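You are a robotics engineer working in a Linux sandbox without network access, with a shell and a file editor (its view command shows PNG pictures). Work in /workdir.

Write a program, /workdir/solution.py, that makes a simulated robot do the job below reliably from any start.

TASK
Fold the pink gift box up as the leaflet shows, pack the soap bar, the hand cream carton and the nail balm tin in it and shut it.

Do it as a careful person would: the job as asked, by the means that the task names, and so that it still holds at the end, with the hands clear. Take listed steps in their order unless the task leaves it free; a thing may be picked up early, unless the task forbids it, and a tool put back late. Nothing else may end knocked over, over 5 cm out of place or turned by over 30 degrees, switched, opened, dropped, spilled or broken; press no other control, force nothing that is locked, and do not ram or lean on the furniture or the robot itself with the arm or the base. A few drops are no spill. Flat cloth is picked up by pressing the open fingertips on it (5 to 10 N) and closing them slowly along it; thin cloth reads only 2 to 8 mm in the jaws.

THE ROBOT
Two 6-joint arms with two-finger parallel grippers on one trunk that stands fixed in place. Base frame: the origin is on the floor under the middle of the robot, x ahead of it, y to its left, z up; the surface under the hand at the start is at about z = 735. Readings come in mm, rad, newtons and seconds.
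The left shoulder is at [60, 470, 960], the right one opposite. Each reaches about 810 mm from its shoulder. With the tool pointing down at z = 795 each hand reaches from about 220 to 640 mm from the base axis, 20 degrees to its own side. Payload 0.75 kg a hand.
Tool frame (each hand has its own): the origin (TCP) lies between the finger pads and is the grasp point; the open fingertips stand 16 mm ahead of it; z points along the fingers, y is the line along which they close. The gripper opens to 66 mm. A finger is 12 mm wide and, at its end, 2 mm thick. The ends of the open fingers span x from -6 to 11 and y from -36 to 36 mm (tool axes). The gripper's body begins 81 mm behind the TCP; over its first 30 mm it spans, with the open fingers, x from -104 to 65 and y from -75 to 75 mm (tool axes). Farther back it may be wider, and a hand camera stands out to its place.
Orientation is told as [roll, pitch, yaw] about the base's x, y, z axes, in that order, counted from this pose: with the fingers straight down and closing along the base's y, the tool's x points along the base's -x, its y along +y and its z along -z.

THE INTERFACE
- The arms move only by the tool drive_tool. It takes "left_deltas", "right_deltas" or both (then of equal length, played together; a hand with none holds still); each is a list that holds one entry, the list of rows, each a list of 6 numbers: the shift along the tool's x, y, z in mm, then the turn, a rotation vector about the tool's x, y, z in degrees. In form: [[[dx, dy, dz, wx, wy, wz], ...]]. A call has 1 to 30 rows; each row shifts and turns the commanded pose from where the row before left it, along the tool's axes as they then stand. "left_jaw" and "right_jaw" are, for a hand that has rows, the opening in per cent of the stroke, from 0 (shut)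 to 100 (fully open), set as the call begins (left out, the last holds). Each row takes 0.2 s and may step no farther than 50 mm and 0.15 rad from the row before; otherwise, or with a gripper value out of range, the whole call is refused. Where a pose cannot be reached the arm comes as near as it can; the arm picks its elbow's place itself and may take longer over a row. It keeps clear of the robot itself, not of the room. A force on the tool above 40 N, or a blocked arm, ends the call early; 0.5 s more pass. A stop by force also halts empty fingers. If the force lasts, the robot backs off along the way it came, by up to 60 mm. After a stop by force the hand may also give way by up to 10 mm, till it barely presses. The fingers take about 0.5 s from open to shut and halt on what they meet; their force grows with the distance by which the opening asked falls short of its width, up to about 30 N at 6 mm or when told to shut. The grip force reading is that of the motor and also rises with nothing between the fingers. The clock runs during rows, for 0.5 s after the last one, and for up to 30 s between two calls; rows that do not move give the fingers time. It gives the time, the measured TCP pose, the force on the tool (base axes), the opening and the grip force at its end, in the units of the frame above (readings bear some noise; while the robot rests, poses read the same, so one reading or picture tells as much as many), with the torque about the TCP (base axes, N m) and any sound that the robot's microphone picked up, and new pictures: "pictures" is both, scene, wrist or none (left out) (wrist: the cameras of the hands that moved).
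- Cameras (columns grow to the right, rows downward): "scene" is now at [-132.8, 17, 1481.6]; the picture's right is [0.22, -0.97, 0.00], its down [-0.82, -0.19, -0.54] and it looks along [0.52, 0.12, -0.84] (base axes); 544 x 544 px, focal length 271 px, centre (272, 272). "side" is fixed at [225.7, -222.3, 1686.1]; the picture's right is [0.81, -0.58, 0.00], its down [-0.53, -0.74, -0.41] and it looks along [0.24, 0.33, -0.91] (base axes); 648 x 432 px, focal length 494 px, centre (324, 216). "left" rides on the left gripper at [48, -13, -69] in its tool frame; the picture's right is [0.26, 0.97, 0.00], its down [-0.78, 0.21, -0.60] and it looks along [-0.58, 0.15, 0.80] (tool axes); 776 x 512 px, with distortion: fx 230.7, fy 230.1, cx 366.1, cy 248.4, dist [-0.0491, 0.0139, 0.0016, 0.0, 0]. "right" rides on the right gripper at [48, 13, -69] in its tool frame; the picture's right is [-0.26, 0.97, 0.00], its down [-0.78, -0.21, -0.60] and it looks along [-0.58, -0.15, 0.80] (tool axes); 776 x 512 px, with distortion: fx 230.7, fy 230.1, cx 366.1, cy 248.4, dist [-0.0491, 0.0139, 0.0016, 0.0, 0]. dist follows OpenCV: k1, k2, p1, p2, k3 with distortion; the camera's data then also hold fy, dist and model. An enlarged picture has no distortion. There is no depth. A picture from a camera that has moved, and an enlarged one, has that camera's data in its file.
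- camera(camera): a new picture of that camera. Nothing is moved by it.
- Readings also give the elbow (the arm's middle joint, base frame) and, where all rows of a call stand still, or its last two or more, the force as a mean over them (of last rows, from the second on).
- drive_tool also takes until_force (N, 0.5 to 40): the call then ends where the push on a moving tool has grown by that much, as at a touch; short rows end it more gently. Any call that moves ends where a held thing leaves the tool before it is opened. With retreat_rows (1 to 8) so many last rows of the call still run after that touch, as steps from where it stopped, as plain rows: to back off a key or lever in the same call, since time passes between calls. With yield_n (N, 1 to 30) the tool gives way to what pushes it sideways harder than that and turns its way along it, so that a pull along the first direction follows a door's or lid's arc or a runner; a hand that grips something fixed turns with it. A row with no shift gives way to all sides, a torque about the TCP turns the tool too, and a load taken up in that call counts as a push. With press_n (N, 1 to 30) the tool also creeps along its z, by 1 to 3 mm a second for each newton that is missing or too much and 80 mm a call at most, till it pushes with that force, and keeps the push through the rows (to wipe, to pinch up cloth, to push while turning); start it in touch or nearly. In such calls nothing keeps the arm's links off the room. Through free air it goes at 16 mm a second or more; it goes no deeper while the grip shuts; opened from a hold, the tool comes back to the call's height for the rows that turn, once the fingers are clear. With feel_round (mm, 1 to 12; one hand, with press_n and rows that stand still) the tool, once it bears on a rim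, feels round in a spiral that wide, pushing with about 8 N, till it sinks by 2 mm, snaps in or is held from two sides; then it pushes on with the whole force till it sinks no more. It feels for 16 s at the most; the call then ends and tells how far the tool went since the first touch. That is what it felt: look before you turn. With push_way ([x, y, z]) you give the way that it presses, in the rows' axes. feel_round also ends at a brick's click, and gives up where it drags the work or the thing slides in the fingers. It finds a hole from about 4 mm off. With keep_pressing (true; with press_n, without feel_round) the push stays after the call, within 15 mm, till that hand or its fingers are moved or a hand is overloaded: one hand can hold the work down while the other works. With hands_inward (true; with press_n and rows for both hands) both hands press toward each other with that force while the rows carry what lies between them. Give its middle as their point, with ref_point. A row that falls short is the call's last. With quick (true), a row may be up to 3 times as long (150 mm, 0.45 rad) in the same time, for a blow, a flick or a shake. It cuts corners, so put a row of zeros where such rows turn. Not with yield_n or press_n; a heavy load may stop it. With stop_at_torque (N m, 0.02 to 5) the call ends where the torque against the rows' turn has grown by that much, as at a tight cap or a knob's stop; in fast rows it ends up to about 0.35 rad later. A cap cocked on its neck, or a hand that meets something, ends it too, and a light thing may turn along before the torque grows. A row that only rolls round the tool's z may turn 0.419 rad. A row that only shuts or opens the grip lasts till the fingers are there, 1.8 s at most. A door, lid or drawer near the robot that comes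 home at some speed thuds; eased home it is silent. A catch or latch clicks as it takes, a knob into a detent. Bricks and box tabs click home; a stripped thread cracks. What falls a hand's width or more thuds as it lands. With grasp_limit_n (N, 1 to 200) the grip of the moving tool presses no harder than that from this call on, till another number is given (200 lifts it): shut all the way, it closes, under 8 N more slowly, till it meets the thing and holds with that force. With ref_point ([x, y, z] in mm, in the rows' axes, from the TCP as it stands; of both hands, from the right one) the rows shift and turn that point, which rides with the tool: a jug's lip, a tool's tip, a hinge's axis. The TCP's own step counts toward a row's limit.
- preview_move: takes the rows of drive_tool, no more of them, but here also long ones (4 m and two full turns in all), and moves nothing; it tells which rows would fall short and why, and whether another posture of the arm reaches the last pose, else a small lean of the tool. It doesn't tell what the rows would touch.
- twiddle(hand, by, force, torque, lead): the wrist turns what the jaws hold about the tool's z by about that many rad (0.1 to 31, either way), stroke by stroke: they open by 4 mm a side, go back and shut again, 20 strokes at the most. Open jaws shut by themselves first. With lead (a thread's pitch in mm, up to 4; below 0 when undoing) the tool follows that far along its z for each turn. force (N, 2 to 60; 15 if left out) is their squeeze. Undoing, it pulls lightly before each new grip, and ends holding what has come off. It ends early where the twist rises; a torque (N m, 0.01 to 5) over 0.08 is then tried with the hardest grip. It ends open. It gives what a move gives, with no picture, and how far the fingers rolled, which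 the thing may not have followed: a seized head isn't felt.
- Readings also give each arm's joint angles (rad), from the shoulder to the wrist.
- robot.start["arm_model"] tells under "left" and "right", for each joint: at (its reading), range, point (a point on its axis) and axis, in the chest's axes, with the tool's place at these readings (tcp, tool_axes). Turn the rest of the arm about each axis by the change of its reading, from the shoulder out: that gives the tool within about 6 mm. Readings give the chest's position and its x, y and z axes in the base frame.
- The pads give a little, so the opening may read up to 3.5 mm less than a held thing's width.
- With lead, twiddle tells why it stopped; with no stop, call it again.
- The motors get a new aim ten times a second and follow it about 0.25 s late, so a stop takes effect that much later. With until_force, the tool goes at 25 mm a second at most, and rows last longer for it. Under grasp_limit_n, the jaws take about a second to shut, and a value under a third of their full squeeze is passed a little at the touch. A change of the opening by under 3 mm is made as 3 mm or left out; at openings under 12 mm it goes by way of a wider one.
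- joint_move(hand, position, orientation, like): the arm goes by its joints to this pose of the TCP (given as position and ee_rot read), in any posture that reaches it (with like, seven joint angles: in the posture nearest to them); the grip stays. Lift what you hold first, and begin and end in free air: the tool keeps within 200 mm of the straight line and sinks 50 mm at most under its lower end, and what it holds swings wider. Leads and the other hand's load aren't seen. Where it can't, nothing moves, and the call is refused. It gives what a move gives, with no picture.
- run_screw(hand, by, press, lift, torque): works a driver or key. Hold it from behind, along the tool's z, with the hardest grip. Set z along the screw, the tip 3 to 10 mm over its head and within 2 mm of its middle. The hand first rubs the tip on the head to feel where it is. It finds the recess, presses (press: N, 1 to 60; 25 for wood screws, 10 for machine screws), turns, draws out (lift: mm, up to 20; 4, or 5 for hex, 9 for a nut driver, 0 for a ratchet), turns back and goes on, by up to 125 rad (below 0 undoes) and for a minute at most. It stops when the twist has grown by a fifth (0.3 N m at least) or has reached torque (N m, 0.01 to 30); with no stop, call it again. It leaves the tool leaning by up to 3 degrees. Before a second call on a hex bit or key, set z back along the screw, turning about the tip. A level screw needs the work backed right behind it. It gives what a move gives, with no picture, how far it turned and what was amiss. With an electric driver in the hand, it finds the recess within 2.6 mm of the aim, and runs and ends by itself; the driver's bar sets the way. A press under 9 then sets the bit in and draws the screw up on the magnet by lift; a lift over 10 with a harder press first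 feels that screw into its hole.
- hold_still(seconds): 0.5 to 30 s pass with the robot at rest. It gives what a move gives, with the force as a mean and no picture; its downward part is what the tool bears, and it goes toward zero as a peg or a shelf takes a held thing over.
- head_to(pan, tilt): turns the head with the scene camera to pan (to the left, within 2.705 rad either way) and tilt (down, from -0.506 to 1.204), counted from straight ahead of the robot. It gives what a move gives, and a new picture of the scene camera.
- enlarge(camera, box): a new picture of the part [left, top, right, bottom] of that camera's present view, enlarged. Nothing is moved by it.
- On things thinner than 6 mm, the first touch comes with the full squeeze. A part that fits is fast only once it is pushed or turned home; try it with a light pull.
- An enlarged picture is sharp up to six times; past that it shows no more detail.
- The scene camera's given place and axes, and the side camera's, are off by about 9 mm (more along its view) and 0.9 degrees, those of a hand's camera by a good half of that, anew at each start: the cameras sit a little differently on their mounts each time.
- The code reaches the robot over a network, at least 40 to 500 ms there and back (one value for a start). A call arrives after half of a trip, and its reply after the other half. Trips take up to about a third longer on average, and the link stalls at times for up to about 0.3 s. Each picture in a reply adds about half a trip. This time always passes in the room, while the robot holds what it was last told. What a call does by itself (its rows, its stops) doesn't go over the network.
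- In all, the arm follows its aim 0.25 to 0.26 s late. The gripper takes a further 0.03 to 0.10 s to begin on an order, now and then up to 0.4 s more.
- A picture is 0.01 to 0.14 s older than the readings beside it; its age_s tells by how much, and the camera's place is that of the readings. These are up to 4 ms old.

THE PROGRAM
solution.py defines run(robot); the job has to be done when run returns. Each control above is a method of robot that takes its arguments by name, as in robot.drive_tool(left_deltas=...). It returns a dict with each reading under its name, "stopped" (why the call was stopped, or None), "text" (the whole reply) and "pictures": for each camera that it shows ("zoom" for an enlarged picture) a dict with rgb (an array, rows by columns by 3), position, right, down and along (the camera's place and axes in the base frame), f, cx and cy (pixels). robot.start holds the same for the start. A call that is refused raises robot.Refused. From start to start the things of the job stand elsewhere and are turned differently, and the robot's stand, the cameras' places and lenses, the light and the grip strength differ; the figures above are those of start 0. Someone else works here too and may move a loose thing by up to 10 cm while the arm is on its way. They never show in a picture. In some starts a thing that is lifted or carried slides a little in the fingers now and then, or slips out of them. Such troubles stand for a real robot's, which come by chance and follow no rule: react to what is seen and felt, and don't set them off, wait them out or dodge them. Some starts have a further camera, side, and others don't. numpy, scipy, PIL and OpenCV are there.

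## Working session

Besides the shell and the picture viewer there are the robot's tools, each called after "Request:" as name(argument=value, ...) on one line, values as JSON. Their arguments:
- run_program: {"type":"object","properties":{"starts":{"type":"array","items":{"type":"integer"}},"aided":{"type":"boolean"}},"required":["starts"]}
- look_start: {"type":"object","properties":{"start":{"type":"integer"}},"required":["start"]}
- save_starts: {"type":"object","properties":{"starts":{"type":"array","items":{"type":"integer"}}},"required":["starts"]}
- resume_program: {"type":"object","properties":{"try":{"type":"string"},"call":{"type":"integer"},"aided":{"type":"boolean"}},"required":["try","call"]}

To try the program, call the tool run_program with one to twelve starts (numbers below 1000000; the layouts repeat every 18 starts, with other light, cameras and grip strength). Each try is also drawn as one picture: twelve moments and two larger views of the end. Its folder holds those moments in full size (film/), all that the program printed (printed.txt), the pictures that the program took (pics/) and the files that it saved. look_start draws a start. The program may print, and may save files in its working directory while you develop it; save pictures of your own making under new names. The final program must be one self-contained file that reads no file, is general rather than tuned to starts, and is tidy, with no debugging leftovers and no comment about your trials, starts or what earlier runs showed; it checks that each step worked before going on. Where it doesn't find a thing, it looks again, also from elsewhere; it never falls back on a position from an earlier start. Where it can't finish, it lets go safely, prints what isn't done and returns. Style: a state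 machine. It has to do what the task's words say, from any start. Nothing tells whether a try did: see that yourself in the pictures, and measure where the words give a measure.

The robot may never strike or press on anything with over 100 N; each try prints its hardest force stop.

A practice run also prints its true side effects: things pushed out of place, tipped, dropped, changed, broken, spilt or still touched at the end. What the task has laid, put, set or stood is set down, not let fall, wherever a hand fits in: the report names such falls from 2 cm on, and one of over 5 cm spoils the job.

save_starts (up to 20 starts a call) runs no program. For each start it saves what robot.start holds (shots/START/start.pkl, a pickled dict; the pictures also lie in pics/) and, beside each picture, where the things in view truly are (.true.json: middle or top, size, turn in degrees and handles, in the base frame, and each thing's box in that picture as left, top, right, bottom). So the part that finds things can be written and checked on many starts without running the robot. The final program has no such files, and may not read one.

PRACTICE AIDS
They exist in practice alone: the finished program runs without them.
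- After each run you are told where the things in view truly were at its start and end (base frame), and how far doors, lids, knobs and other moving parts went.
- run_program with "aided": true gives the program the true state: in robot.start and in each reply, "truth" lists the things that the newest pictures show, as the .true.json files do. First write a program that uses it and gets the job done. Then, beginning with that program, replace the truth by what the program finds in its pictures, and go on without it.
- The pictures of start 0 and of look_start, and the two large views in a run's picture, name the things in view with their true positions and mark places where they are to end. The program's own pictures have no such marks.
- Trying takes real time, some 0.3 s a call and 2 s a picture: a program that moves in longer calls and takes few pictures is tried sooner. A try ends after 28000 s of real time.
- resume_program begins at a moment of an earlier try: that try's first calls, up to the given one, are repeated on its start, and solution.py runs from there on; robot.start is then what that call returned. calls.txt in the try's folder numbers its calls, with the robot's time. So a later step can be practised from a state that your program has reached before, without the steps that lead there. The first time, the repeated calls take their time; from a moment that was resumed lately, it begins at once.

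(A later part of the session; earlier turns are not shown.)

```bash
cd /workdir; sed -n 1,290p dev/prim.py
```

```text
def axes_of(z,y):
    z=unit(z); y=unit(y-z*(y@z)); return np.c_[cross(y,z),y,z]
def report(m,p,tag): m.say(tag,p.arm.side,{k:round(float(v),1) for k,v in p.__dict__.items() if k not in('arm','poses','path','effort','bulk') and np.isscalar(v)},'q',p.path[0],p.path[-1])
def grip(m,arm): return m.reply[arm.side+'_gripper_force']
def pointing(azimuth,lean): return vec(cosd(azimuth)*sind(lean),sind(azimuth)*sind(lean),-cosd(lean))
SKIN=Solid(finger_corners(1,0,60)).edge_points(1.5)
def skin(finger,gap): return (SKIN+(0,gap/2,0))*(1,finger,1)
def overlap(points,carton,name):
    "how far points stand through a panel from its outer side"
    local=carton.frame(name).inv()(points)
    edges=PANEL_EDGES[name]
    inside=(local[:,:2]@edges[:,:2].T+edges[:,2]<0).all(1)
    return local[inside,2].max(initial=-FAR)+CARD/2
PANEL_EDGES={n:ConvexHull(p[3]).equations for n,p in PANELS.items()}
def press_on(carton,name,spot,R,finger,gap):
    "the tool pose at which one finger, its tip over `spot`, just touches the panel's outer face"
    names=(name,) if isinstance(name,str) else name
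    frame=carton.frame(names[0])
    pose=tool_pose(frame(vec(*spot,0)),R,TIP+(0,finger*(gap/2+.4),0))
    points=pose(skin(finger,gap))
    if gap<1: points=np.vstack([points,pose(skin(-finger,gap))])
    return pose.shifted(-frame.R[:,2]*max(overlap(points,carton,n) for n in names if n==names[0] or carton.angles['inner']<3))
def start_wall(m,name,level=-1.6,N=11,F=7,top=30):
    s=-1 if name=='left' else 1
    def pose(y,pitch,flip,roll,gap,a=5.5,z=CARD):
        R=turn((0,-s,0),roll)@turn((1,0,0),pitch)@axes_of(-UP,vec(flip*s,0,0))
        down=R.T@-UP
        at=vec(3.5+4.85*np.sign(down[0])*(abs(pitch)>3),-flip*(gap/2-0.4),16)
        return m.carton.pose@tool_pose((s*(86-a),y,z),R,at)
    ROLL=30
    plans=[Plan(arm,[pose(y,pitch,flip,-2,66,9,25),pose(y,pitch,flip,-2,66,9),pose(y,pitch,flip,ROLL/2,56),pose(y,pitch,flip,ROLL,54)],(66,66,56,54),(pitch/20)**2+(y/40)**2,y=y,pitch=pitch,flip=flip)
        for arm in m.arms.values() for y in(-30,0,30) for pitch in range(-36,37,12) for flip in(1,-1)]
    touch=('floor',name,name+' front ear',name+' back ear')
    stages=[Stage(m.carton.bent({name:a}),touch) for a in(0,0,18,33)]
    p=m.choose(plans,stages,name); report(m,p,name); arm=p.arm
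    P=lambda *a,**k:pose(p.y,p.pitch,p.flip,*a,**k)
    def tips():
        T=m.carton.pose.inv()@arm.true_pose(); c=[T(finger_corners(f,arm.gap)[:4]) for f in(-p.flip,p.flip)]
        return [k[k[:,2].argmin()] for k in c]
    def log(t): m.say(t,*tips(),m.carton.pose.R.T@arm.force,arm.gap,grip(m,arm))
    let_go(m); m.park(m.other(arm))
    G=66; A=10
    m.travel(arm,p.path[0],G)
    m.move(arm,P(level,G,A,9),free=True); m.settle(arm,P(level,G,A,8),1.0,3); log('hover')
    m.move(arm,P(level,G,A,3.5),speed=1.5,rest=0)
    m.move(arm,push=np.linspace(arm.push,(0,0,-N),4),rest=1); log('down')
    a0=86-s*tips()[0][0]
    for attempt in range(3):
        a=86-s*tips()[0][0]
        m.move(arm,P(level,a0+51,a,3.5),speed=1,jaw=a0+51,rest=2); log('near')
        m.move(arm,jaw=a0+45,grasp_limit_n=F,rest=3); log('closed')
        a=86-s*tips()[0][0]; g=arm.gap
        m.move(arm,P(8,g,a,3.5),speed=3,rest=0)
        m.move(arm,P(top,g,a,3.5),speed=5); log(top)
        held=arm.gap>a0+46; wshot(m,arm,'up')
        m.move(arm,P(top,66,a,3.5),jaw=66,rest=1,speed=2,grasp_limit_n=200)
        if held: break
        m.move(arm,P(level,66,a,3.5),speed=8); log('again')
    m.move(arm,arm.true_pose().shifted(UP*2),push=(0,0,0),rest=0)
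    m.move(arm,arm.true_pose().shifted(UP*30))
    look(m,'started')
TIPS=np.vstack([finger_corners(1,0)[:4],finger_corners(-1,0)[:4]])
def pin_plans(m,arm,spots):
    plans=[]; both=np.vstack([skin(1,0),skin(-1,0)])-TIP
    for lean in(0,15,27,38,48,60):
        for az in range(0,360,30) if lean else(0,):
          for yaw in range(0,360,45):
            R=axes_of(pointing(az,lean),vec(cosd(yaw),sind(yaw),0))
            at=TIPS[(TIPS@R.T)[:,2].argmin()]
            for x,y,c,*wall in spots:
                if wall:
                    inward=vec(0,1,0) if wall[0]=='front' else vec(-np.sign(x),0,0)
                    if R[:,2]@inward<0.5: continue
                    pts=both@R.T; pts=pts[np.abs(pts@inward+12)<(3.3 if wall[0]=='front' else 1.2)]
                    g=m.carton.pose@tool_pose((x,y,53),R,TIP+R.T@pts[pts[:,2].argmin()])
                elif lean>50: continue
                else: g=m.carton.pose@tool_pose((x,y,CARD),R,at)
                plans.append(Plan(arm,[g.shifted(UP*25),g.shifted(UP*(5 if wall else 0))],0,(lean/(70 if wall else 40))**2+c,x=x,y=y,lean=lean,az=az,yaw=yaw,goal=g))
    return plans
def pin(m,p,force=8):
    arm=p.arm; report(m,p,'pin')
    m.travel(arm,p.path[0],0)
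    g=p.goal
    m.move(arm,g.shifted(UP*8),free=True); m.move(arm,g.shifted(UP*.5),speed=2)
    m.move(arm,push=np.linspace(arm.push,(0,0,-force),3),rest=1); m.say('pinned',arm.force)
    m.holder=arm; m.hold_at=(p.x,p.y)
def let_go(m):
    arm=getattr(m,'holder',None)
    if arm:
        m.move(arm,arm.true_pose().shifted(UP*3),push=(0,0,0),rest=0); m.move(arm,arm.true_pose().shifted(UP*25)); m.holder=None
def team(m,build,spots,flat,what):
    "build(arms) -> plans, stages"
    import time; t0=time.process_time()
    plans,stages=build(list(m.arms.values()))
    holder=getattr(m,'holder',None)
    works=[p for arm in m.arms.values() for p in m.best([p for p in plans if p.arm is arm],stages,count=16)]
    if not works: why(m,plans,stages); raise Trouble('no hand for '+what)
    moving=Stage(m.carton,flat); moving.shunned=np.vstack([moving.shunned]+[s.everything[i%2::2] for i,s in enumerate(stages)]); 
    moving.everything=moving.shunned=moving.shunned[moving.shunned[:,2]>TABLE+CARD+1]
    t1=time.process_time()
    cost,p,h=m.pair(works,m.rank([p for arm in m.arms.values() for p in pin_plans(m,arm,spots)]),[moving,moving])
    m.say('planning',round(t1-t0,1),round(time.process_time()-t1,1),'cost',cost)
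    if holder and any(np.hypot(x-m.hold_at[0],y-m.hold_at[1])<1 for x,y,*c in spots) and m.clearance(holder.true_pose().shifted(UP*6),holder.gap,m.bulk(holder)[-7:],moving)>0:
        keep=m.best([q for q in build([m.other(holder)])[0]],stages,m.bulk(holder))
        if keep and keep[0].cost<cost+2: report(m,keep[0],what+' (kept)'); return keep[0]
    if h is None: raise Trouble('no hold for '+what)
    worker=p.arm
    let_go(m); m.park(worker); pin(m,h)
    look(m,'held')
    plans,stages=build([worker])
    p=m.choose(plans,stages,what,m.bulk(h.arm)); report(m,p,what); m.say('apart',apart(p.bulk[None],m.bulk(h.arm))); return p
import copy
FLOOR_SPOTS=[(x,y,0) for x in(-60,-20,20,60) for y in(-35,0,35)]
def push_wall(m,name,top=144,hold=10):
    s=-1 if name=='left' else 1; gap=30
    def build(arms):
        c=m.carton; a0=c.angles[name]; plans=[]
        angles=[a0,a0,a0,30,50,72,95,120,top]
        states=[c.bent({name:a}) for a in angles]
        for lean in(12,22,32,42):
          for skew in(-60,-40,-20,0,20,40,60):
            for twist in(-25,0,25):
              for flip in(1,-1):
                R=c.pose.R@axes_of(pointing(90+90*s+skew,lean),flip*s*vec(cosd(twist),sind(twist),0))
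                inward=-s*c.pose.R[:,0]
                corners=finger_corners(flip,gap,20); tip,rise=corners[:4]@R.T,(corners[4:]-corners[:4])@R.T/20
                k=((tip+10*rise)@(inward+UP)).argmax()
                ramp=np.degrees(np.arctan2(-rise[k]@inward,rise[k,2]))
                if ramp<5: continue
                depth=(min(20,52.5*sind(a0)-3.5)-(tip[k,2]-tip[:,2].min()))/rise[k,2]
                at=R.T@(tip[k]+depth*rise[k])
                def edge(c,bias): return tool_pose(c.frame(name)(vec(s*(138.5-bias),0,-CARD/2)),R,at)
                out=edge(c,0).shifted(-(9+depth*np.tan(np.radians(ramp)))*inward)
                poses=[out.shifted(UP*25),out]+[edge(st,3) for st in states[2:5]]+[press_on(st,name,(s*127,0),R,flip,gap) for st in states[5:]]
                for y in(-35,0,35):
                    ps=[p.shifted(c.pose.R[:,1]*y) for p in poses]
                    plans+=[Plan(arm,ps,gap,(max(0,30-ramp)/15)**2+(skew/60)**2+(twist/30)**2+(y/50)**2,y=y,lean=lean,skew=skew,twist=twist,flip=flip,ramp=ramp) for arm in arms]
        return plans,[Stage(st,(name,name+' front ear',name+' back ear')) for st in states]
    p=team(m,build,FLOOR_SPOTS,('floor',),name); arm=p.arm
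    m.travel(arm,p.path[0],gap)
    m.move(arm,p.poses[1].shifted(UP*6),free=True); m.move(arm,p.poses[1],speed=3); m.move(arm,p.poses[2],speed=3)
    m.move(arm,*p.poses[3:5],speed=4); m.move(arm,*p.poses[5:],speed=6)
    m.robot.hold_still(seconds=hold); m.say(m.carton.pose.R.T@arm.force); wshot(m,arm,'top')
    m.move(arm,*p.poses[-2:-5:-1],speed=10)
    m.move(arm,p.poses[-4].shifted(UP*45))
    look(m,'wall')
FLAT_SPOTS=[(x,y,0) for x in(-50,0,50) for y in(-145,-90,0,90,150)]
def clamp(carton,name,spot,inward,pitch,flip):
    "tool pose with the fingertips on both faces of a panel at `spot`, pointing along `inward` turned by pitch"
    F=carton.frame(name); n=F.R[:,2]
    return tool_pose(F(vec(*spot,0)),turn(n,pitch)@axes_of(F.R@vec(*inward,0),flip*n))
def swivel_ear(m,name,top=148,hold=10):
    wall=PANELS[name][0]; s=-1 if wall=='left' else 1; e=-1 if 'front' in name else 1
    def build(arms):
        c=m.carton; plans=[]; a0=c.angles[name]
        angles=[a0,a0,30,60,90,120,top,90]
        states=[c.bent({name:a}) for a in angles]
        for pitch in(-30,-20,-10,0,10,20,30):
            for flip in(1,-1):
                poses=[clamp(st,name,(s*121,e*94),(-s,0),pitch,flip) for st in states]
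                for i in(0,-1): poses[i]=poses[i].shifted(-poses[i].R[:,2]*35)
                plans+=[Plan(arm,poses,[24,24,2,2,2,2,2,16],(pitch/30)**2,pitch=pitch,flip=flip) for arm in arms]
        return plans,[Stage(st,(name,)) for st in states]
    p=team(m,build,FLAT_SPOTS,('floor','front','rim','inner','back','lid','left wing','right wing','flap'),name); arm=p.arm
    c=m.carton
    P=lambda a:clamp(c.bent({name:a}),name,(s*121,e*94),(-s,0),p.pitch,p.flip)
    m.travel(arm,p.path[0],24)
    m.move(arm,p.poses[1],speed=10,free=True)
    m.move(arm,jaw=0,rest=2); m.say('clamped',arm.gap,grip(m,arm))
    m.move(arm,*[P(a) for a in np.linspace(c.angles[name],top,16)[1:]],speed=22); m.say(c.pose.R.T@arm.force,arm.gap)
    m.robot.hold_still(seconds=hold); wshot(m,arm,'top')
    m.move(arm,*[P(a) for a in np.linspace(top,88,6)[1:]],speed=26,rest=0)
    m.move(arm,jaw=16)
    m.move(arm,p.poses[-1],speed=12)
    look(m,name)
def tip_up(m,name,angle=60,hold=8,goal=None,end=0):
    "clamps a side wall and pitches the box about the front or back crease"
    e=-1 if name=='front' else 1
    c=m.carton; there=Carton(goal or c.pose,{**c.angles,'floor':0})
    def pitched(a):
        return Carton(pivot(there.pose((0,e*59.5,CARD/2)),there.pose.R[:,0],-e*a)@there.pose,{**c.angles,name:max(a,c.angles[name])})
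    states=[c,c,there,pitched(angle/2),pitched(angle),pitched(end)]
    plans=[]; 
    for wall,s in(('left',-1),('right',1)):
        own=[]
        for pitch in range(-50,51,10):
            for flip in(1,-1):
              for y in(-15,0,15):
                poses=[clamp(st,wall,(s*120,y),(-s,0),pitch,flip) for st in states]
                for i in(0,-1): poses[i]=poses[i].shifted(-poses[i].R[:,2]*35)
                own+=[Plan(arm,poses,[24,24,2,2,2,16],(pitch/50)**2+(y/30)**2,pitch=pitch,flip=flip,s=s,y=y,wall=wall) for arm in m.arms.values()]
        plans+=m.best(own,[Stage(st,(wall,)) for st in states])
    p=min(plans,key=lambda p:p.cost); arm=p.arm; wall=p.__dict__.pop('wall'); report(m,p,'tip up')
    P=lambda st:clamp(st,wall,(p.s*120,p.y),(-p.s,0),p.pitch,p.flip)
    let_go(m); m.park(m.other(arm)); m.travel(arm,p.path[0],24)
    m.move(arm,p.poses[1],speed=10,free=True)
    m.move(arm,jaw=0,rest=2); m.say('clamped',arm.gap,grip(m,arm))
    if c.angles['floor']: m.move(arm,*[P(c.bent({'floor':a})) for a in np.linspace(c.angles['floor'],0,6)[1:]],speed=14)
    if goal: m.move(arm,P(there).shifted(UP*2),speed=10); m.carton=there; look(m,'dragged')
    if angle:
        m.move(arm,*[P(pitched(a)) for a in np.linspace(0,angle,8)[1:]],speed=14); m.say(c.pose.R.T@arm.force,arm.gap)
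        m.robot.hold_still(seconds=hold); wshot(m,arm,'top')
        m.move(arm,*[P(pitched(a)) for a in np.linspace(angle,end,8)[1:]],speed=14)
    m.move(arm,jaw=16)
    m.move(arm,p.poses[-1],speed=12)
    look(m,'tipped')
BACK_SPOTS=[(x,y,(y>100)*3) for x in(-65,-30,30,65) for y in(30,85,150)]
BACK_FLAT=('floor','back','lid','left wing','right wing','flap')
def curled(c,front,curl): return c.bent({'front':front,'rim':min(90,curl),'inner':max(0,curl-90)})
def raise_front(m):
    GAP=44; SLOT=10; SLOTS=[10,10,10,7,7,30,30]
    def build(arms):
        c=m.carton; a0=c.angles['front']; plans=[]
        lift=[c.bent({'front':a}) for a in (a0,a0,a0,a0+12,a0+24,68,76)]
        bend=[curled(c,*k) for k in((78,0),(70,14),(58,35),(46,58),(35,82),(40,45),(40,45))]
        for x in(-20,0,20):
          for lean in(0,12):
            for pitch in(-30,-15,0,15,30):
              for flip in(1,-1):
                poses=[]
                def axes(tilt): return c.pose.R@turn((1,0,0),tilt)@turn((0,1,0),pitch)@axes_of(-UP,vec(0,flip,0))
                for st in lift:
                    k=(st.angles['front']-a0)/(76-a0)
                    depth=14+10*k
                    poses.append(tool_pose(st.frame('inner')(vec(x+60*np.tan(np.radians(pitch)),-167.1+2*(1-k),0)),axes(lean*(1-k)),TIP+vec(0,-flip*(GAP/2-.4+.095*depth),-depth)))
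                poses[1]=poses[1].shifted(c.pose.R@vec(0,-10-14*np.tan(np.radians(lean+5)),0)); poses[0]=poses[1].shifted(UP*30)
                for st,slot in zip(bend,SLOTS):
                    d=8-5*st.angles['rim']/90
                    A,B=st.frame('front')(vec(x,-111.5+d,CARD/2)),st.frame('inner')(vec(x,-167.1,-CARD/2))
                    v=c.pose.R.T@(B-A)
                    tilt=np.degrees(np.arctan2(-v[1],v[2])-np.arcsin((slot-.8)/np.linalg.norm(v))-.095/cosd(pitch))
                    poses.append(tool_pose(A,axes(tilt),TIP+vec(0,flip*(slot/2-.4),0)))
                poses[-2]=clamp(bend[-2],'inner',(x,-140),(0,1),pitch,flip)
                poses[-1]=poses[-2].shifted(-poses[-2].R[:,2]*55)
                plans+=[Plan(arm,poses,[GAP]*7+SLOTS,((12-lean)/20)**2+(pitch/30)**2,x=x,lean=lean,pitch=pitch,flip=flip) for arm in arms]
        return plans,[Stage(st,('inner','rim','front')) for st in lift+bend]
    p=team(m,build,BACK_SPOTS,BACK_FLAT,'front'); arm=p.arm
    def log(t): m.say(t,m.tip(arm),m.carton.pose.R.T@arm.force,arm.gap,grip(m,arm)); wshot(m,arm)
    m.travel(arm,p.path[0],GAP)
    m.move(arm,p.poses[1],speed=8,free=True); m.move(arm,p.poses[2],speed=4)
    m.move(arm,*p.poses[3:7],speed=6); log('up')
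    m.move(arm,p.poses[6].shifted(-p.flip*p.poses[6].R[:,1]*(GAP-SLOT-8)/2),speed=12,jaw=SLOT+8,rest=0)
    m.move(arm,p.poses[7],speed=8); m.move(arm,jaw=SLOT); log('deep')
    for i in range(8,12): m.move(arm,p.poses[i],speed=12,jaw=p.gaps[i]); log(i)
    m.robot.hold_still(seconds=8); log('bent')
    m.move(arm,p.poses[12],speed=14,jaw=30); m.move(arm,p.poses[13],speed=12)
    look(m,'raised')
def roll_front(m,trace=False):
    def build(arms):
        c=m.carton; a0=c.angles['front']; b0=c.angles['rim']+c.angles['inner']; plans=[]
        # front, curl, radius, gap
        KEYS=[(a0-10,b0,39,0),(a0-10,b0,39,0),(a0+4,b0+6,39,0),(76,b0+18,39,16),(84,72,40,36),(86,92,40,60),(88,115,40,60),(90,135,41,46),(90,152,42,32),(90,166,42,20),(90,180,42,8)]
        states=[curled(c,*k[:2]) for k in KEYS]
        for x in(-40,-15,15,40):
            for pitch in(-30,-15,0,15,30):
              for flip in(1,-1):
                R=c.pose.R@turn((0,1,0),pitch)@axes_of(-UP,vec(0,flip,0))
                poses=[press_on(st,'inner',(x,-116.2-k[2]),R,flip,k[3]) for k,st in zip(KEYS,states)]
                poses[0]=poses[0].shifted(UP*30)
                plans+=[Plan(arm,poses,[k[3] for k in KEYS],(pitch/30)**2,x=x,pitch=pitch,flip=flip) for arm in arms]
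        return plans,[Stage(st,('front','rim','inner','left front ear','right front ear')) for st in [c,c]+states[2:]]
    p=team(m,build,BACK_SPOTS,BACK_FLAT,'roll'); arm=p.arm
    def log(t): m.say(t,m.tip(arm,TIP+(0,p.flip*arm.gap/2,0)),m.carton.pose.R.T@arm.force,arm.gap,grip(m,arm),m.reply['text'][-100:] if 'click' in m.reply['text'] else ''); wshot(m,arm)
    m.travel(arm,p.path[0],0)
    m.move(arm,p.poses[1],speed=8,free=True)
    for i in range(2,len(p.poses)): m.move(arm,p.poses[i],speed=7,jaw=p.gaps[i],rest=0); trace and log(i)
    m.move(arm,jaw=0,rest=3); log('pinch')
    return p,log
def lock_tabs(m,arm):
    L=m.other(arm)
    m.move(arm,jaw=0,rest=3,grasp_limit_n=4)
    let_go(m)
    r=m.robot.camera(camera=arm.side); m.carton=truth_carton(r,m.carton).bent({'front':89.7,'rim':74,'inner':106}); m.box=m.carton.pose
    c=m.carton; plans=[]
    for lean in(0,15,27,38):
        for az in (150,180,210):
          for yaw in (0,180):
            R=axes_of(pointing(az+180,lean),vec(cosd(yaw),sind(yaw),0))
            for x in(-70,-50):
                g=c.pose@tool_pose((x,-56,55),R)
                plans.append(Plan(L,[g.shifted(UP*25),g],0,(lean/40)**2,x=x,lean=lean,az=az,yaw=yaw))
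    st=Stage(c,('front','rim','inner','left front ear'))
    p=m.choose(plans,[st,st],'top',m.bulk(arm)); report(m,p,'top')
    m.travel(L,p.path[0],0)
    m.move(L,p.poses[1].shifted(UP*5),free=True); m.settle(L,p.poses[1].shifted(UP*3),0.8)
    m.move(L,p.poses[1],speed=2)
    m.move(L,push=np.linspace(L.push,(0,0,-12),3),rest=1)
    m.move(L,p.poses[0],push=(0,0,0))
    m.move(arm,jaw=30,rest=3,grasp_limit_n=200)
```

```bash
cd /workdir; sed -n 290,530p dev/prim.py
```

```text
    m.move(arm,jaw=30,rest=3,grasp_limit_n=200)
    m.move(arm,arm.true_pose(arm.q_goal).shifted(UP*65),speed=12)
    look(m,'locked')
FRONT_SPOTS=[(x,y,0,'side') for x in(-86,86) for y in(-25,10)]
def fork_lift(c,name,spot,R,flip,gap,angles):
    poses=[]
    for k,a in enumerate(angles):
        depth=16+8*max(0,k-2)/(len(angles)-3)
        poses.append(tool_pose(c.bent({'back':a}).frame(name)(vec(*spot,0)),R,TIP+vec(0,flip*(gap/2-.4+.095*depth),-depth)))
    poses[1]=poses[1].shifted(c.pose.R@vec(0,18,0)); poses[0]=poses[1].shifted(UP*35)
    return poses
def fold_wing(m,name,top=163,hold=10):
    s=-1 if 'left' in name else 1; GAP=44
    def W(c,a,pitch,last,flip):
        k=np.clip((a-115)/30,0,1); F=c.bent({'back':84,name:a}).frame(name); n=F.R[:,2]
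        return tool_pose(F(vec(s*120,198,0)),turn(n,-s*(pitch+(last-pitch)*k))@axes_of(-F.R[:,1],-flip*n),TIP-(0,0,7))
    def build(arms):
        c=m.carton; plans=[]; b0=c.angles['back']; a0=c.angles[name]
        backs=[b0,b0,b0,b0+(84-b0)/3,b0+2*(84-b0)/3,84]; A=(a0,30,60,90,115,145,155,95)
        turns=[c.bent({'back':84,name:a,'flap':-10*(a>140)}) for a in A]
        for pitch in(0,10,20,30):
          for last in(25,35):
            for flip in(1,-1):
                poses=[W(c,a,pitch,last,flip) for a in A]
                poses=fork_lift(c,name,(s*117,207),turn(c.pose.R[:,0],6)@poses[0].R,flip,GAP,backs)+poses
                plans+=[Plan(arm,poses,[GAP]*6+[2]*7+[20],((pitch-last)/30)**2+(last<30),pitch=pitch,last=last,flip=flip) for arm in arms]
        return plans,[Stage(st,(name,'flap','lid')) for st in [c.bent({'back':b}) for b in backs]+turns]
    p=team(m,build,FRONT_SPOTS,('floor',),name); arm=p.arm
    c=m.carton
    def P(a): return W(c,a,p.pitch,p.last,p.flip)
    def log(t): m.say(t,m.tip(arm),m.carton.pose.R.T@arm.force,arm.gap,grip(m,arm)); wshot(m,arm)
    m.travel(arm,p.path[0],GAP)
    m.move(arm,p.poses[1],speed=10,free=True)
    m.move(arm,*p.poses[2:6],speed=9); log('lifted')
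    m.move(arm,p.poses[6],speed=12,jaw=0,rest=2); log('clamped')
    m.move(arm,*[P(a) for a in np.linspace(c.angles[name],115,12)[1:]],speed=22); log(115)
    m.move(arm,*[P(a) for a in np.linspace(115,top,7)[1:]],speed=22)
    m.robot.hold_still(seconds=hold); log('top')
    m.move(arm,*[P(a) for a in np.linspace(top,95,8)[1:]],speed=26,rest=0)
    m.move(arm,jaw=20)
    m.move(arm,P(95).shifted(UP*50),speed=12)
    look(m,name)
def bend_flap(m,top=100):
    GAP=44
    def build(arms):
        c=m.carton; plans=[]; b0=c.angles['back']
        backs=[b0,b0,b0,b0+(75-b0)/3,b0+2*(75-b0)/3,75]
        turns=[c.bent({'back':b,'flap':a}) for b,a in ((75,0),(62,28),(b0+3,55),(b0,78),(b0,top),(b0,58),(b0,58))]
        for x in(-35,0,35):
          for pitch in(-40,-20,0,20,40):
            for flip in(1,-1):
                poses=[clamp(st,'flap',(x,248),(0,-1),pitch,-flip) for st in turns]
                poses[-1]=poses[-1].shifted(-poses[-1].R[:,2]*45)
                poses=fork_lift(c,'flap',(x-21*np.tan(np.radians(pitch)),269.3),turn(c.pose.R[:,0],15)@poses[0].R,flip,GAP,backs)+poses
                plans+=[Plan(arm,poses,[GAP]*6+[2]*5+[24]*2,(pitch/40)**2,x=x,pitch=pitch,flip=flip) for arm in arms]
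        return plans,[Stage(st,('flap',)) for st in [c.bent({'back':b}) for b in backs]+turns]
    p=team(m,build,FRONT_SPOTS,('floor',),'flap'); arm=p.arm
    def log(t): m.say(t,m.tip(arm),m.carton.pose.R.T@arm.force,arm.gap,grip(m,arm)); wshot(m,arm)
    m.travel(arm,p.path[0],GAP)
    m.move(arm,p.poses[1],speed=10,free=True)
    m.move(arm,*p.poses[2:6],speed=9)
    m.move(arm,p.poses[6],speed=12,jaw=0,rest=2); log('clamped')
    m.move(arm,*p.poses[7:11],speed=14); log('top')
    m.move(arm,p.poses[9],p.poses[11],speed=20,rest=0); m.move(arm,jaw=24); m.move(arm,p.poses[12],speed=14)
    look(m,'flap bent')
def roll_flap(m,top=165):
    def build(arms):
        c=m.carton; b0=c.angles['back']; a0=c.angles['flap']; plans=[]
        KEYS=[(b0-5,a0,0),(b0-5,a0,0),(b0,a0+2,0),((b0+84)/2,a0+5,0),(84,a0+12,20),(86,95,48),(86,115,48),(86,135,32),(86,152,20),(86,top,2+35*sind(top))]
        states=[c.bent({'back':k[0],'flap':k[1]}) for k in KEYS]
        for x in(-35,0,35):
            for pitch in(-40,-20,0,20,40):
              for flip in(1,-1):
                R=c.pose.R@turn((0,1,0),pitch)@axes_of(-UP,vec(0,-flip,0))
                poses=[press_on(st,'flap',(x,224+33),R,flip,k[2]) for k,st in zip(KEYS,states)]
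                poses[0]=poses[0].shifted(UP*30)
                plans+=[Plan(arm,poses,[k[2] for k in KEYS],(pitch/30)**2,x=x,pitch=pitch,flip=flip) for arm in arms]
        return plans,[Stage(st,('flap','lid')) for st in [c,c]+states[2:]]
    p=team(m,build,FRONT_SPOTS,('floor',),'roll flap'); arm=p.arm
    def log(t): m.say(t,m.tip(arm,TIP+(0,p.flip*arm.gap/2,0)),m.carton.pose.R.T@arm.force,arm.gap,grip(m,arm)); wshot(m,arm)
    m.travel(arm,p.path[0],0)
    m.move(arm,p.poses[1],speed=8,free=True)
    for i in range(2,len(p.poses)):
        m.move(arm,p.poses[i],speed=8,jaw=p.gaps[i],rest=0)
        if i in(4,5,7,9): log(i)
    m.robot.hold_still(seconds=8)
    m.move(arm,p.poses[-1].shifted(-m.carton.pose.R[:,1]*18),jaw=60,speed=8)
    m.move(arm,p.poses[-1].shifted(UP*70-m.carton.pose.R[:,1]*18),speed=8)
    look(m,'flap rolled')
SHUT=np.vstack([finger_corners(1,0,20),finger_corners(-1,0,20)])
def flank(R,way):
    "the shut fingers' foremost tip corner along `way` and how far their flank overhangs that way, in degrees"
    tip,root=SHUT[[0,1,2,3,8,9,10,11]]@R.T,SHUT[[4,5,6,7,12,13,14,15]]@R.T
    k=((tip+root)@way).argmax(); rise=root[k]-tip[k]
    return R.T@tip[k],np.degrees(np.arctan2(rise@way,rise[2]))
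def crease(name):
    "middle of a panel's crease in the flat blank, the way out from it, the way along it, the panel's width"
    _,point,axis,outline=PANELS[name]; axis=vec(*axis,0); out=cross(UP,axis); P=np.c_[outline,np.zeros(len(outline))]
    d=(P-vec(*point,0))@out; r=d.max(); edge=P[d>r-0.5]
    return edge.mean(0)-r*out,out,axis,r
def rocked(c):
    "the box rocked back onto its lid"
    return Carton(pivot(c.pose((0,59.5,CARD/2)),c.pose.R[:,0],-c.angles['back'])@c.pose,c.angles)
def fold_flat(m,name,top,inset,wanted,press=0,ROLL=35,N=12,F=7,level=-1.6):
    mid,out,axis,r=crease(name); wall=name in('left','right')
    def pose(c,y,pitch,flip,roll,gap,a,z=3.5):
        R=turn(axis,roll)@turn(out,pitch)@axes_of(-UP,flip*out)
        down=R.T@-UP
        at=vec(3.5+4.85*np.sign(down[0])*(abs(pitch)>3),-flip*(gap/2-0.4),16)
        return c.pose@tool_pose(mid-a*out+y*axis+z*UP,R,at)
    def final_roll(a):
        alpha=180-top-1.5
        return np.clip(85-np.degrees(np.arctan2(r*sind(alpha),r*cosd(alpha)-a)),25,ROLL) if top>120 else ROLL
    c=m.carton; a1=62-r
    plans=[Plan(arm,[pose(c,y,pitch,flip,*k) for k in((-2,66,a1,25),(-2,66,a1),(ROLL/2,60,a1),(ROLL,58,a1),(final_roll(inset-3),10,inset))],(66,66,60,58,10),(pitch/20)**2+(y/40)**2,y=y,pitch=pitch,flip=flip)
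        for arm in m.arms.values() for y in((0,) if 'wing' in name else(-30,0,30)) for pitch in range(-36,37,12) for flip in(1,-1)]
    touch=('floor',name,name+' front ear',name+' back ear') if wall else('lid',name)
    stages=[Stage(c.bent({name:a}),touch) for a in(0,0,22,45,top)]
    if not m.best(plans,stages): why(m,plans,stages)
    p=m.choose(plans,stages,name); report(m,p,name); arm=p.arm
    P=lambda *a,**k:pose(m.carton,p.y,p.pitch,p.flip,*a,**k)
    def tips():
        T=m.carton.pose.inv()@arm.true_pose(); c=[T(finger_corners(f,arm.gap)[:2]) for f in(-p.flip,p.flip)]
        return [vec((k[k[:,2].argmin()]-mid)@out,k[:,2].min()) for k in c]
    def log(t): m.say(t,*tips(),m.carton.pose.R.T@arm.force,arm.gap,grip(m,arm))
    let_go(m); m.park(m.other(arm))
    m.travel(arm,p.path[0],66)
    def span(a,th,roll):
        d=r*sind(th-roll)-a*sind(roll)
        return max(a*cosd(roll)+r*cosd(th-roll)-0.095*d-1,(a*sind(th)+1)/sind(th-roll) if th-roll>60 else 0)
    def land():
        rest=m.carton.angles[name]
        a0=min(inset if rest<75 else r+5,62.5-r*cosd(rest)+0.09*r*sind(rest))
        g=P(level,66,a0,9)
        m.move(arm,g,free=True); m.settle(arm,g,1.2,2)
        m.move(arm,P(level,66,a0),speed=2,rest=0)
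        m.move(arm,push=np.linspace(arm.push,(0,0,-N),3),rest=1); log('down')
        return -tips()[0][0]
    def unfold(a0,roll):
        for gap in np.linspace(arm.gap,66,2+int((66-arm.gap)/14))[1:]: m.move(arm,P(roll,gap,a0),jaw=gap,rest=0,speed=12,grasp_limit_n=200,push=(0,0,-10))
        m.move(arm,P(level,66,a0),speed=12,rest=0,push=(0,0,-N))
    def leave(a0,z):
        m.move(arm,P(level,66,a0,9),push=(0,0,0),speed=4,rest=0)
        m.move(arm,P(level,66,a0,z)); look(m,'stroke')
    for visit in range(5):
        if m.carton.angles[name]>=wanted: break
        a0=land(); rest=m.carton.angles[name]
        if rest<23:
            for stroke in range(4):
                g0=span(a0,rest,0)
                m.move(arm,P(level,g0,a0),speed=1.5,jaw=g0,rest=1)
                m.move(arm,jaw=g0-16,grasp_limit_n=F,rest=1); log('closed')
                d=max(1,r*sind(rest)); way=[]
                for roll in np.linspace(0,ROLL,9)[1:]:
                    th=roll+np.degrees(np.arcsin(min(1,(d+a0*sind(roll))/r))); way.append(P(roll,span(a0,th,roll)-roll/9,a0))
                m.move(arm,*way,speed=6,rest=8); log('rolled %.0f'%th)
                rest=0.615*th-9 if arm.gap>g0-14.5 or rest>12 else max(rest,4)
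                unfold(a0,ROLL)
                if rest>23: break
            done=False; leave(a0,9); continue
        last=final_roll(a0-3)
        m.move(arm,P(6,span(a0,rest,6),a0),speed=4,jaw=span(a0,rest,6),rest=0); at=arm.gap; way=[]
        for th in np.arange(top,rest,-1.0)[::-1]:
            roll=np.clip(th-72,6,last); gap=span(a0,th,roll)
            if at-gap>5.5 or (th==top and at-gap>2):
                m.move(arm,P(roll,gap,a0),speed=30,jaw=gap,rest=0,grasp_limit_n=14); at=gap; log('%.0f %.0f'%(th,gap))
        if top>120 and a0<r-6:
            m.move(arm,P(last,gap,a0),speed=3,push=(0,0,-16),jaw=0,rest=2); log('shut')
        if press and a0>=r-6:
            m.move(arm,P(press,gap,a0),speed=3,push=(0,0,-16)); log('flat'); roll=press
        m.robot.hold_still(seconds=8); wshot(m,arm)
        if press and a0>=r-6: m.move(arm,P(last,gap,a0),speed=6,push=(0,0,-12),rest=0); roll=last
        unfold(a0,roll); done=True; leave(a0,9)
    m.move(arm,P(level,66,a0,62))
def fork(lean,flip,way):
    "box-frame axes of a hand with its jaws along x, pointing along `way` (+1, -1 in y) by lean; the tips' foremost edge; the flank's overhang"
    R=turn((1,0,0),way*lean)@axes_of(-UP,vec(flip,0,0))
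    camera=way*R[1,0]>0
    return R,vec(8.33 if camera else -1.37,0,16),(13.5 if camera else 20.5)-lean
def shut_lid(m,S=50,GAP=60,HOLD=57):
    c=m.carton; b0,l0=c.angles['back'],c.angles['lid']; f0=c.angles['flap']; Y=c.pose.R[:,1]
    KEYS=[(b0,l0,f0)]*3+[(b0+(90-b0)*k,l0,f0) for k in(1/3,2/3,1)]+[(91,l0+(HOLD+3-l0)*k,f0) for k in(1/4,2/4,3/4,1)]+[(90,HOLD+3,105),(90,77,100),(90,92,90)]
    states=[c.bent({'back':b,'lid':l,'flap':f}) for b,l,f in KEYS]
    plans=[]
    for first,lean in[(a,b) for a in(-15,0,15) for b in(10,20,30,40)]:
        for flip in(1,-1):
            poses=[]
            for (b,l,f),st in zip(KEYS,states):
                tilt=b+l-90; d=np.interp(tilt,(-50,-10),(25,112.5-S))
                R,at,flare=fork(np.interp(tilt,(-50,10),(first,lean)),flip,-1); R=c.pose.R@R
                if tilt<flare: poses.append(tool_pose(st.frame('lid')(vec(0,224,-CARD/2))+d*c.pose.R@vec(0,sind(flare),-cosd(flare)),R,at))
                else: poses.append(press_on(st,'lid',(flip*GAP/2,111.5+S),R,1,GAP))
            poses[1]=poses[1].shifted(Y*(14+max(0,45*np.tan(np.radians(fork(first,flip,-1)[2]))))); poses[0]=poses[1].shifted(UP*50)
            for x in(-20,0,20):
                plans+=[Plan(arm,[p.shifted(c.pose.R[:,0]*x) for p in poses],GAP,(x/20)**2+((lean-25)/25)**2+((first-15)/30)**2,x=x,first=first,lean=lean,flip=flip) for arm in m.arms.values()]
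    stages=[Stage(st,('lid','flap','left wing','right wing')) for st in states]
    works=[p for arm in m.arms.values() for p in m.best([p for p in plans if p.arm is arm],stages,count=30)]
    if not works: why(m,plans,stages)
    tucks=[]
    half=c.bent({'back':90,'lid':HOLD})
    way=[c.pose.inv()(half.bent({'flap':f}).frame('flap')(vec(0,269.3,-CARD/2))) for f in np.linspace(f0,105,5)]
    way[-1][1]=-48
    way=[way[0]+(0,-14,40),way[0]+(0,-14,0)]+way
    for lean in(10,18,26,34,42):
        for flip in(1,-1):
            R,at,flare=fork(lean,flip,1); low=9.7*sind(lean); poses=[]
            for w in way:
                d=np.clip(w[2]-58.5-low,0,20)
                poses.append(c.pose@tool_pose(w-d*vec(0,np.tan(np.radians(flare))*(w[1]<-49),1),R,at))
            for x in(-20,0,20):
                tucks+=[Plan(arm,[p.shifted(c.pose.R[:,0]*x) for p in poses],GAP,(x/20)**2+((flare+3)/15)**2,x=x,lean=lean,flip=flip,flare=flare) for arm in m.arms.values()]
    tstage=[Stage(states[10],('flap','front','rim','inner','left front ear','right front ear'))]*len(way)
    full={id(w):w.bulk for w in works}
    for w in works: w.bulk=w.bulk[9:12]
    cost,p,t=m.pair(works,m.rank(tucks),tstage)
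    if p is None:
        for w in works: report(m,w,'work')
        why(m,tucks,tstage); m.say([apart(np.array([h.bulk[-1] for h in m.rank(tucks) if h.arm is not w.arm and m.fits(h,tstage)]),w.bulk).max() for w in works])
    report(m,p,'push'); report(m,t,'tuck'); m.say('apart',apart(t.bulk[None],p.bulk))
    A,B=p.arm,t.arm
    moving=Stage(states[9]); moving.everything=moving.shunned=np.vstack([s.everything for s in stages[5:8]])
    h=m.choose(pin_plans(m,B,[(x,-38,0,'side') for x in(-86,86)]),[stages[0],moving],'hold',full[id(p)][:10])
    let_go(m); m.park(A); pin(m,h,12)
    def log(arm,t): m.say(t,m.tip(A),c.pose.R.T@A.force,m.tip(B),c.pose.R.T@B.force,m.reply.get('heard')); wshot(m,arm)
    m.travel(A,p.path[0],GAP)
    m.move(A,p.poses[1],speed=12,free=True); m.move(A,*p.poses[2:6],speed=9); log(B,'upright')
    m.move(A,*p.poses[6:8],speed=5); log(B,'30'); m.move(A,*p.poses[8:10],speed=3); log(B,'57')
    m.move(B,B.true_pose().shifted(UP*4),push=(0,0,0),rest=0); m.move(B,B.true_pose().shifted(40*np.sign(h.x)*c.pose.R[:,0]+10*UP)); m.holder=None
    log(B,'alone'); m.carton=states[9]
    m.travel(B,t.path[0],GAP); m.move(B,t.poses[1],speed=8,free=True); log(B,'ready')
    m.move(B,*t.poses[2:5],speed=4); log(B,'half'); m.move(B,*t.poses[5:],speed=3); log(B,'in')
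    m.move(A,p.poses[11],speed=2); log(B,'74')
    m.move(B,t.poses[-1].shifted(c.pose.R@vec(0,-45,20)),speed=8); log(B,'off')
    m.move(A,p.poses[12],speed=2); log(B,'shut'); m.move(A,push=np.linspace(A.push,(0,0,-8),3)); log(B,'pressed')
    m.robot.hold_still(seconds=10)
    for k in(6,20,70): m.move(A,p.poses[12].shifted(UP*k),push=(0,0,0),speed=3); log(B,'up %d'%k)
    look(m,'free'); m.robot.hold_still(seconds=20); look(m,'later')
```

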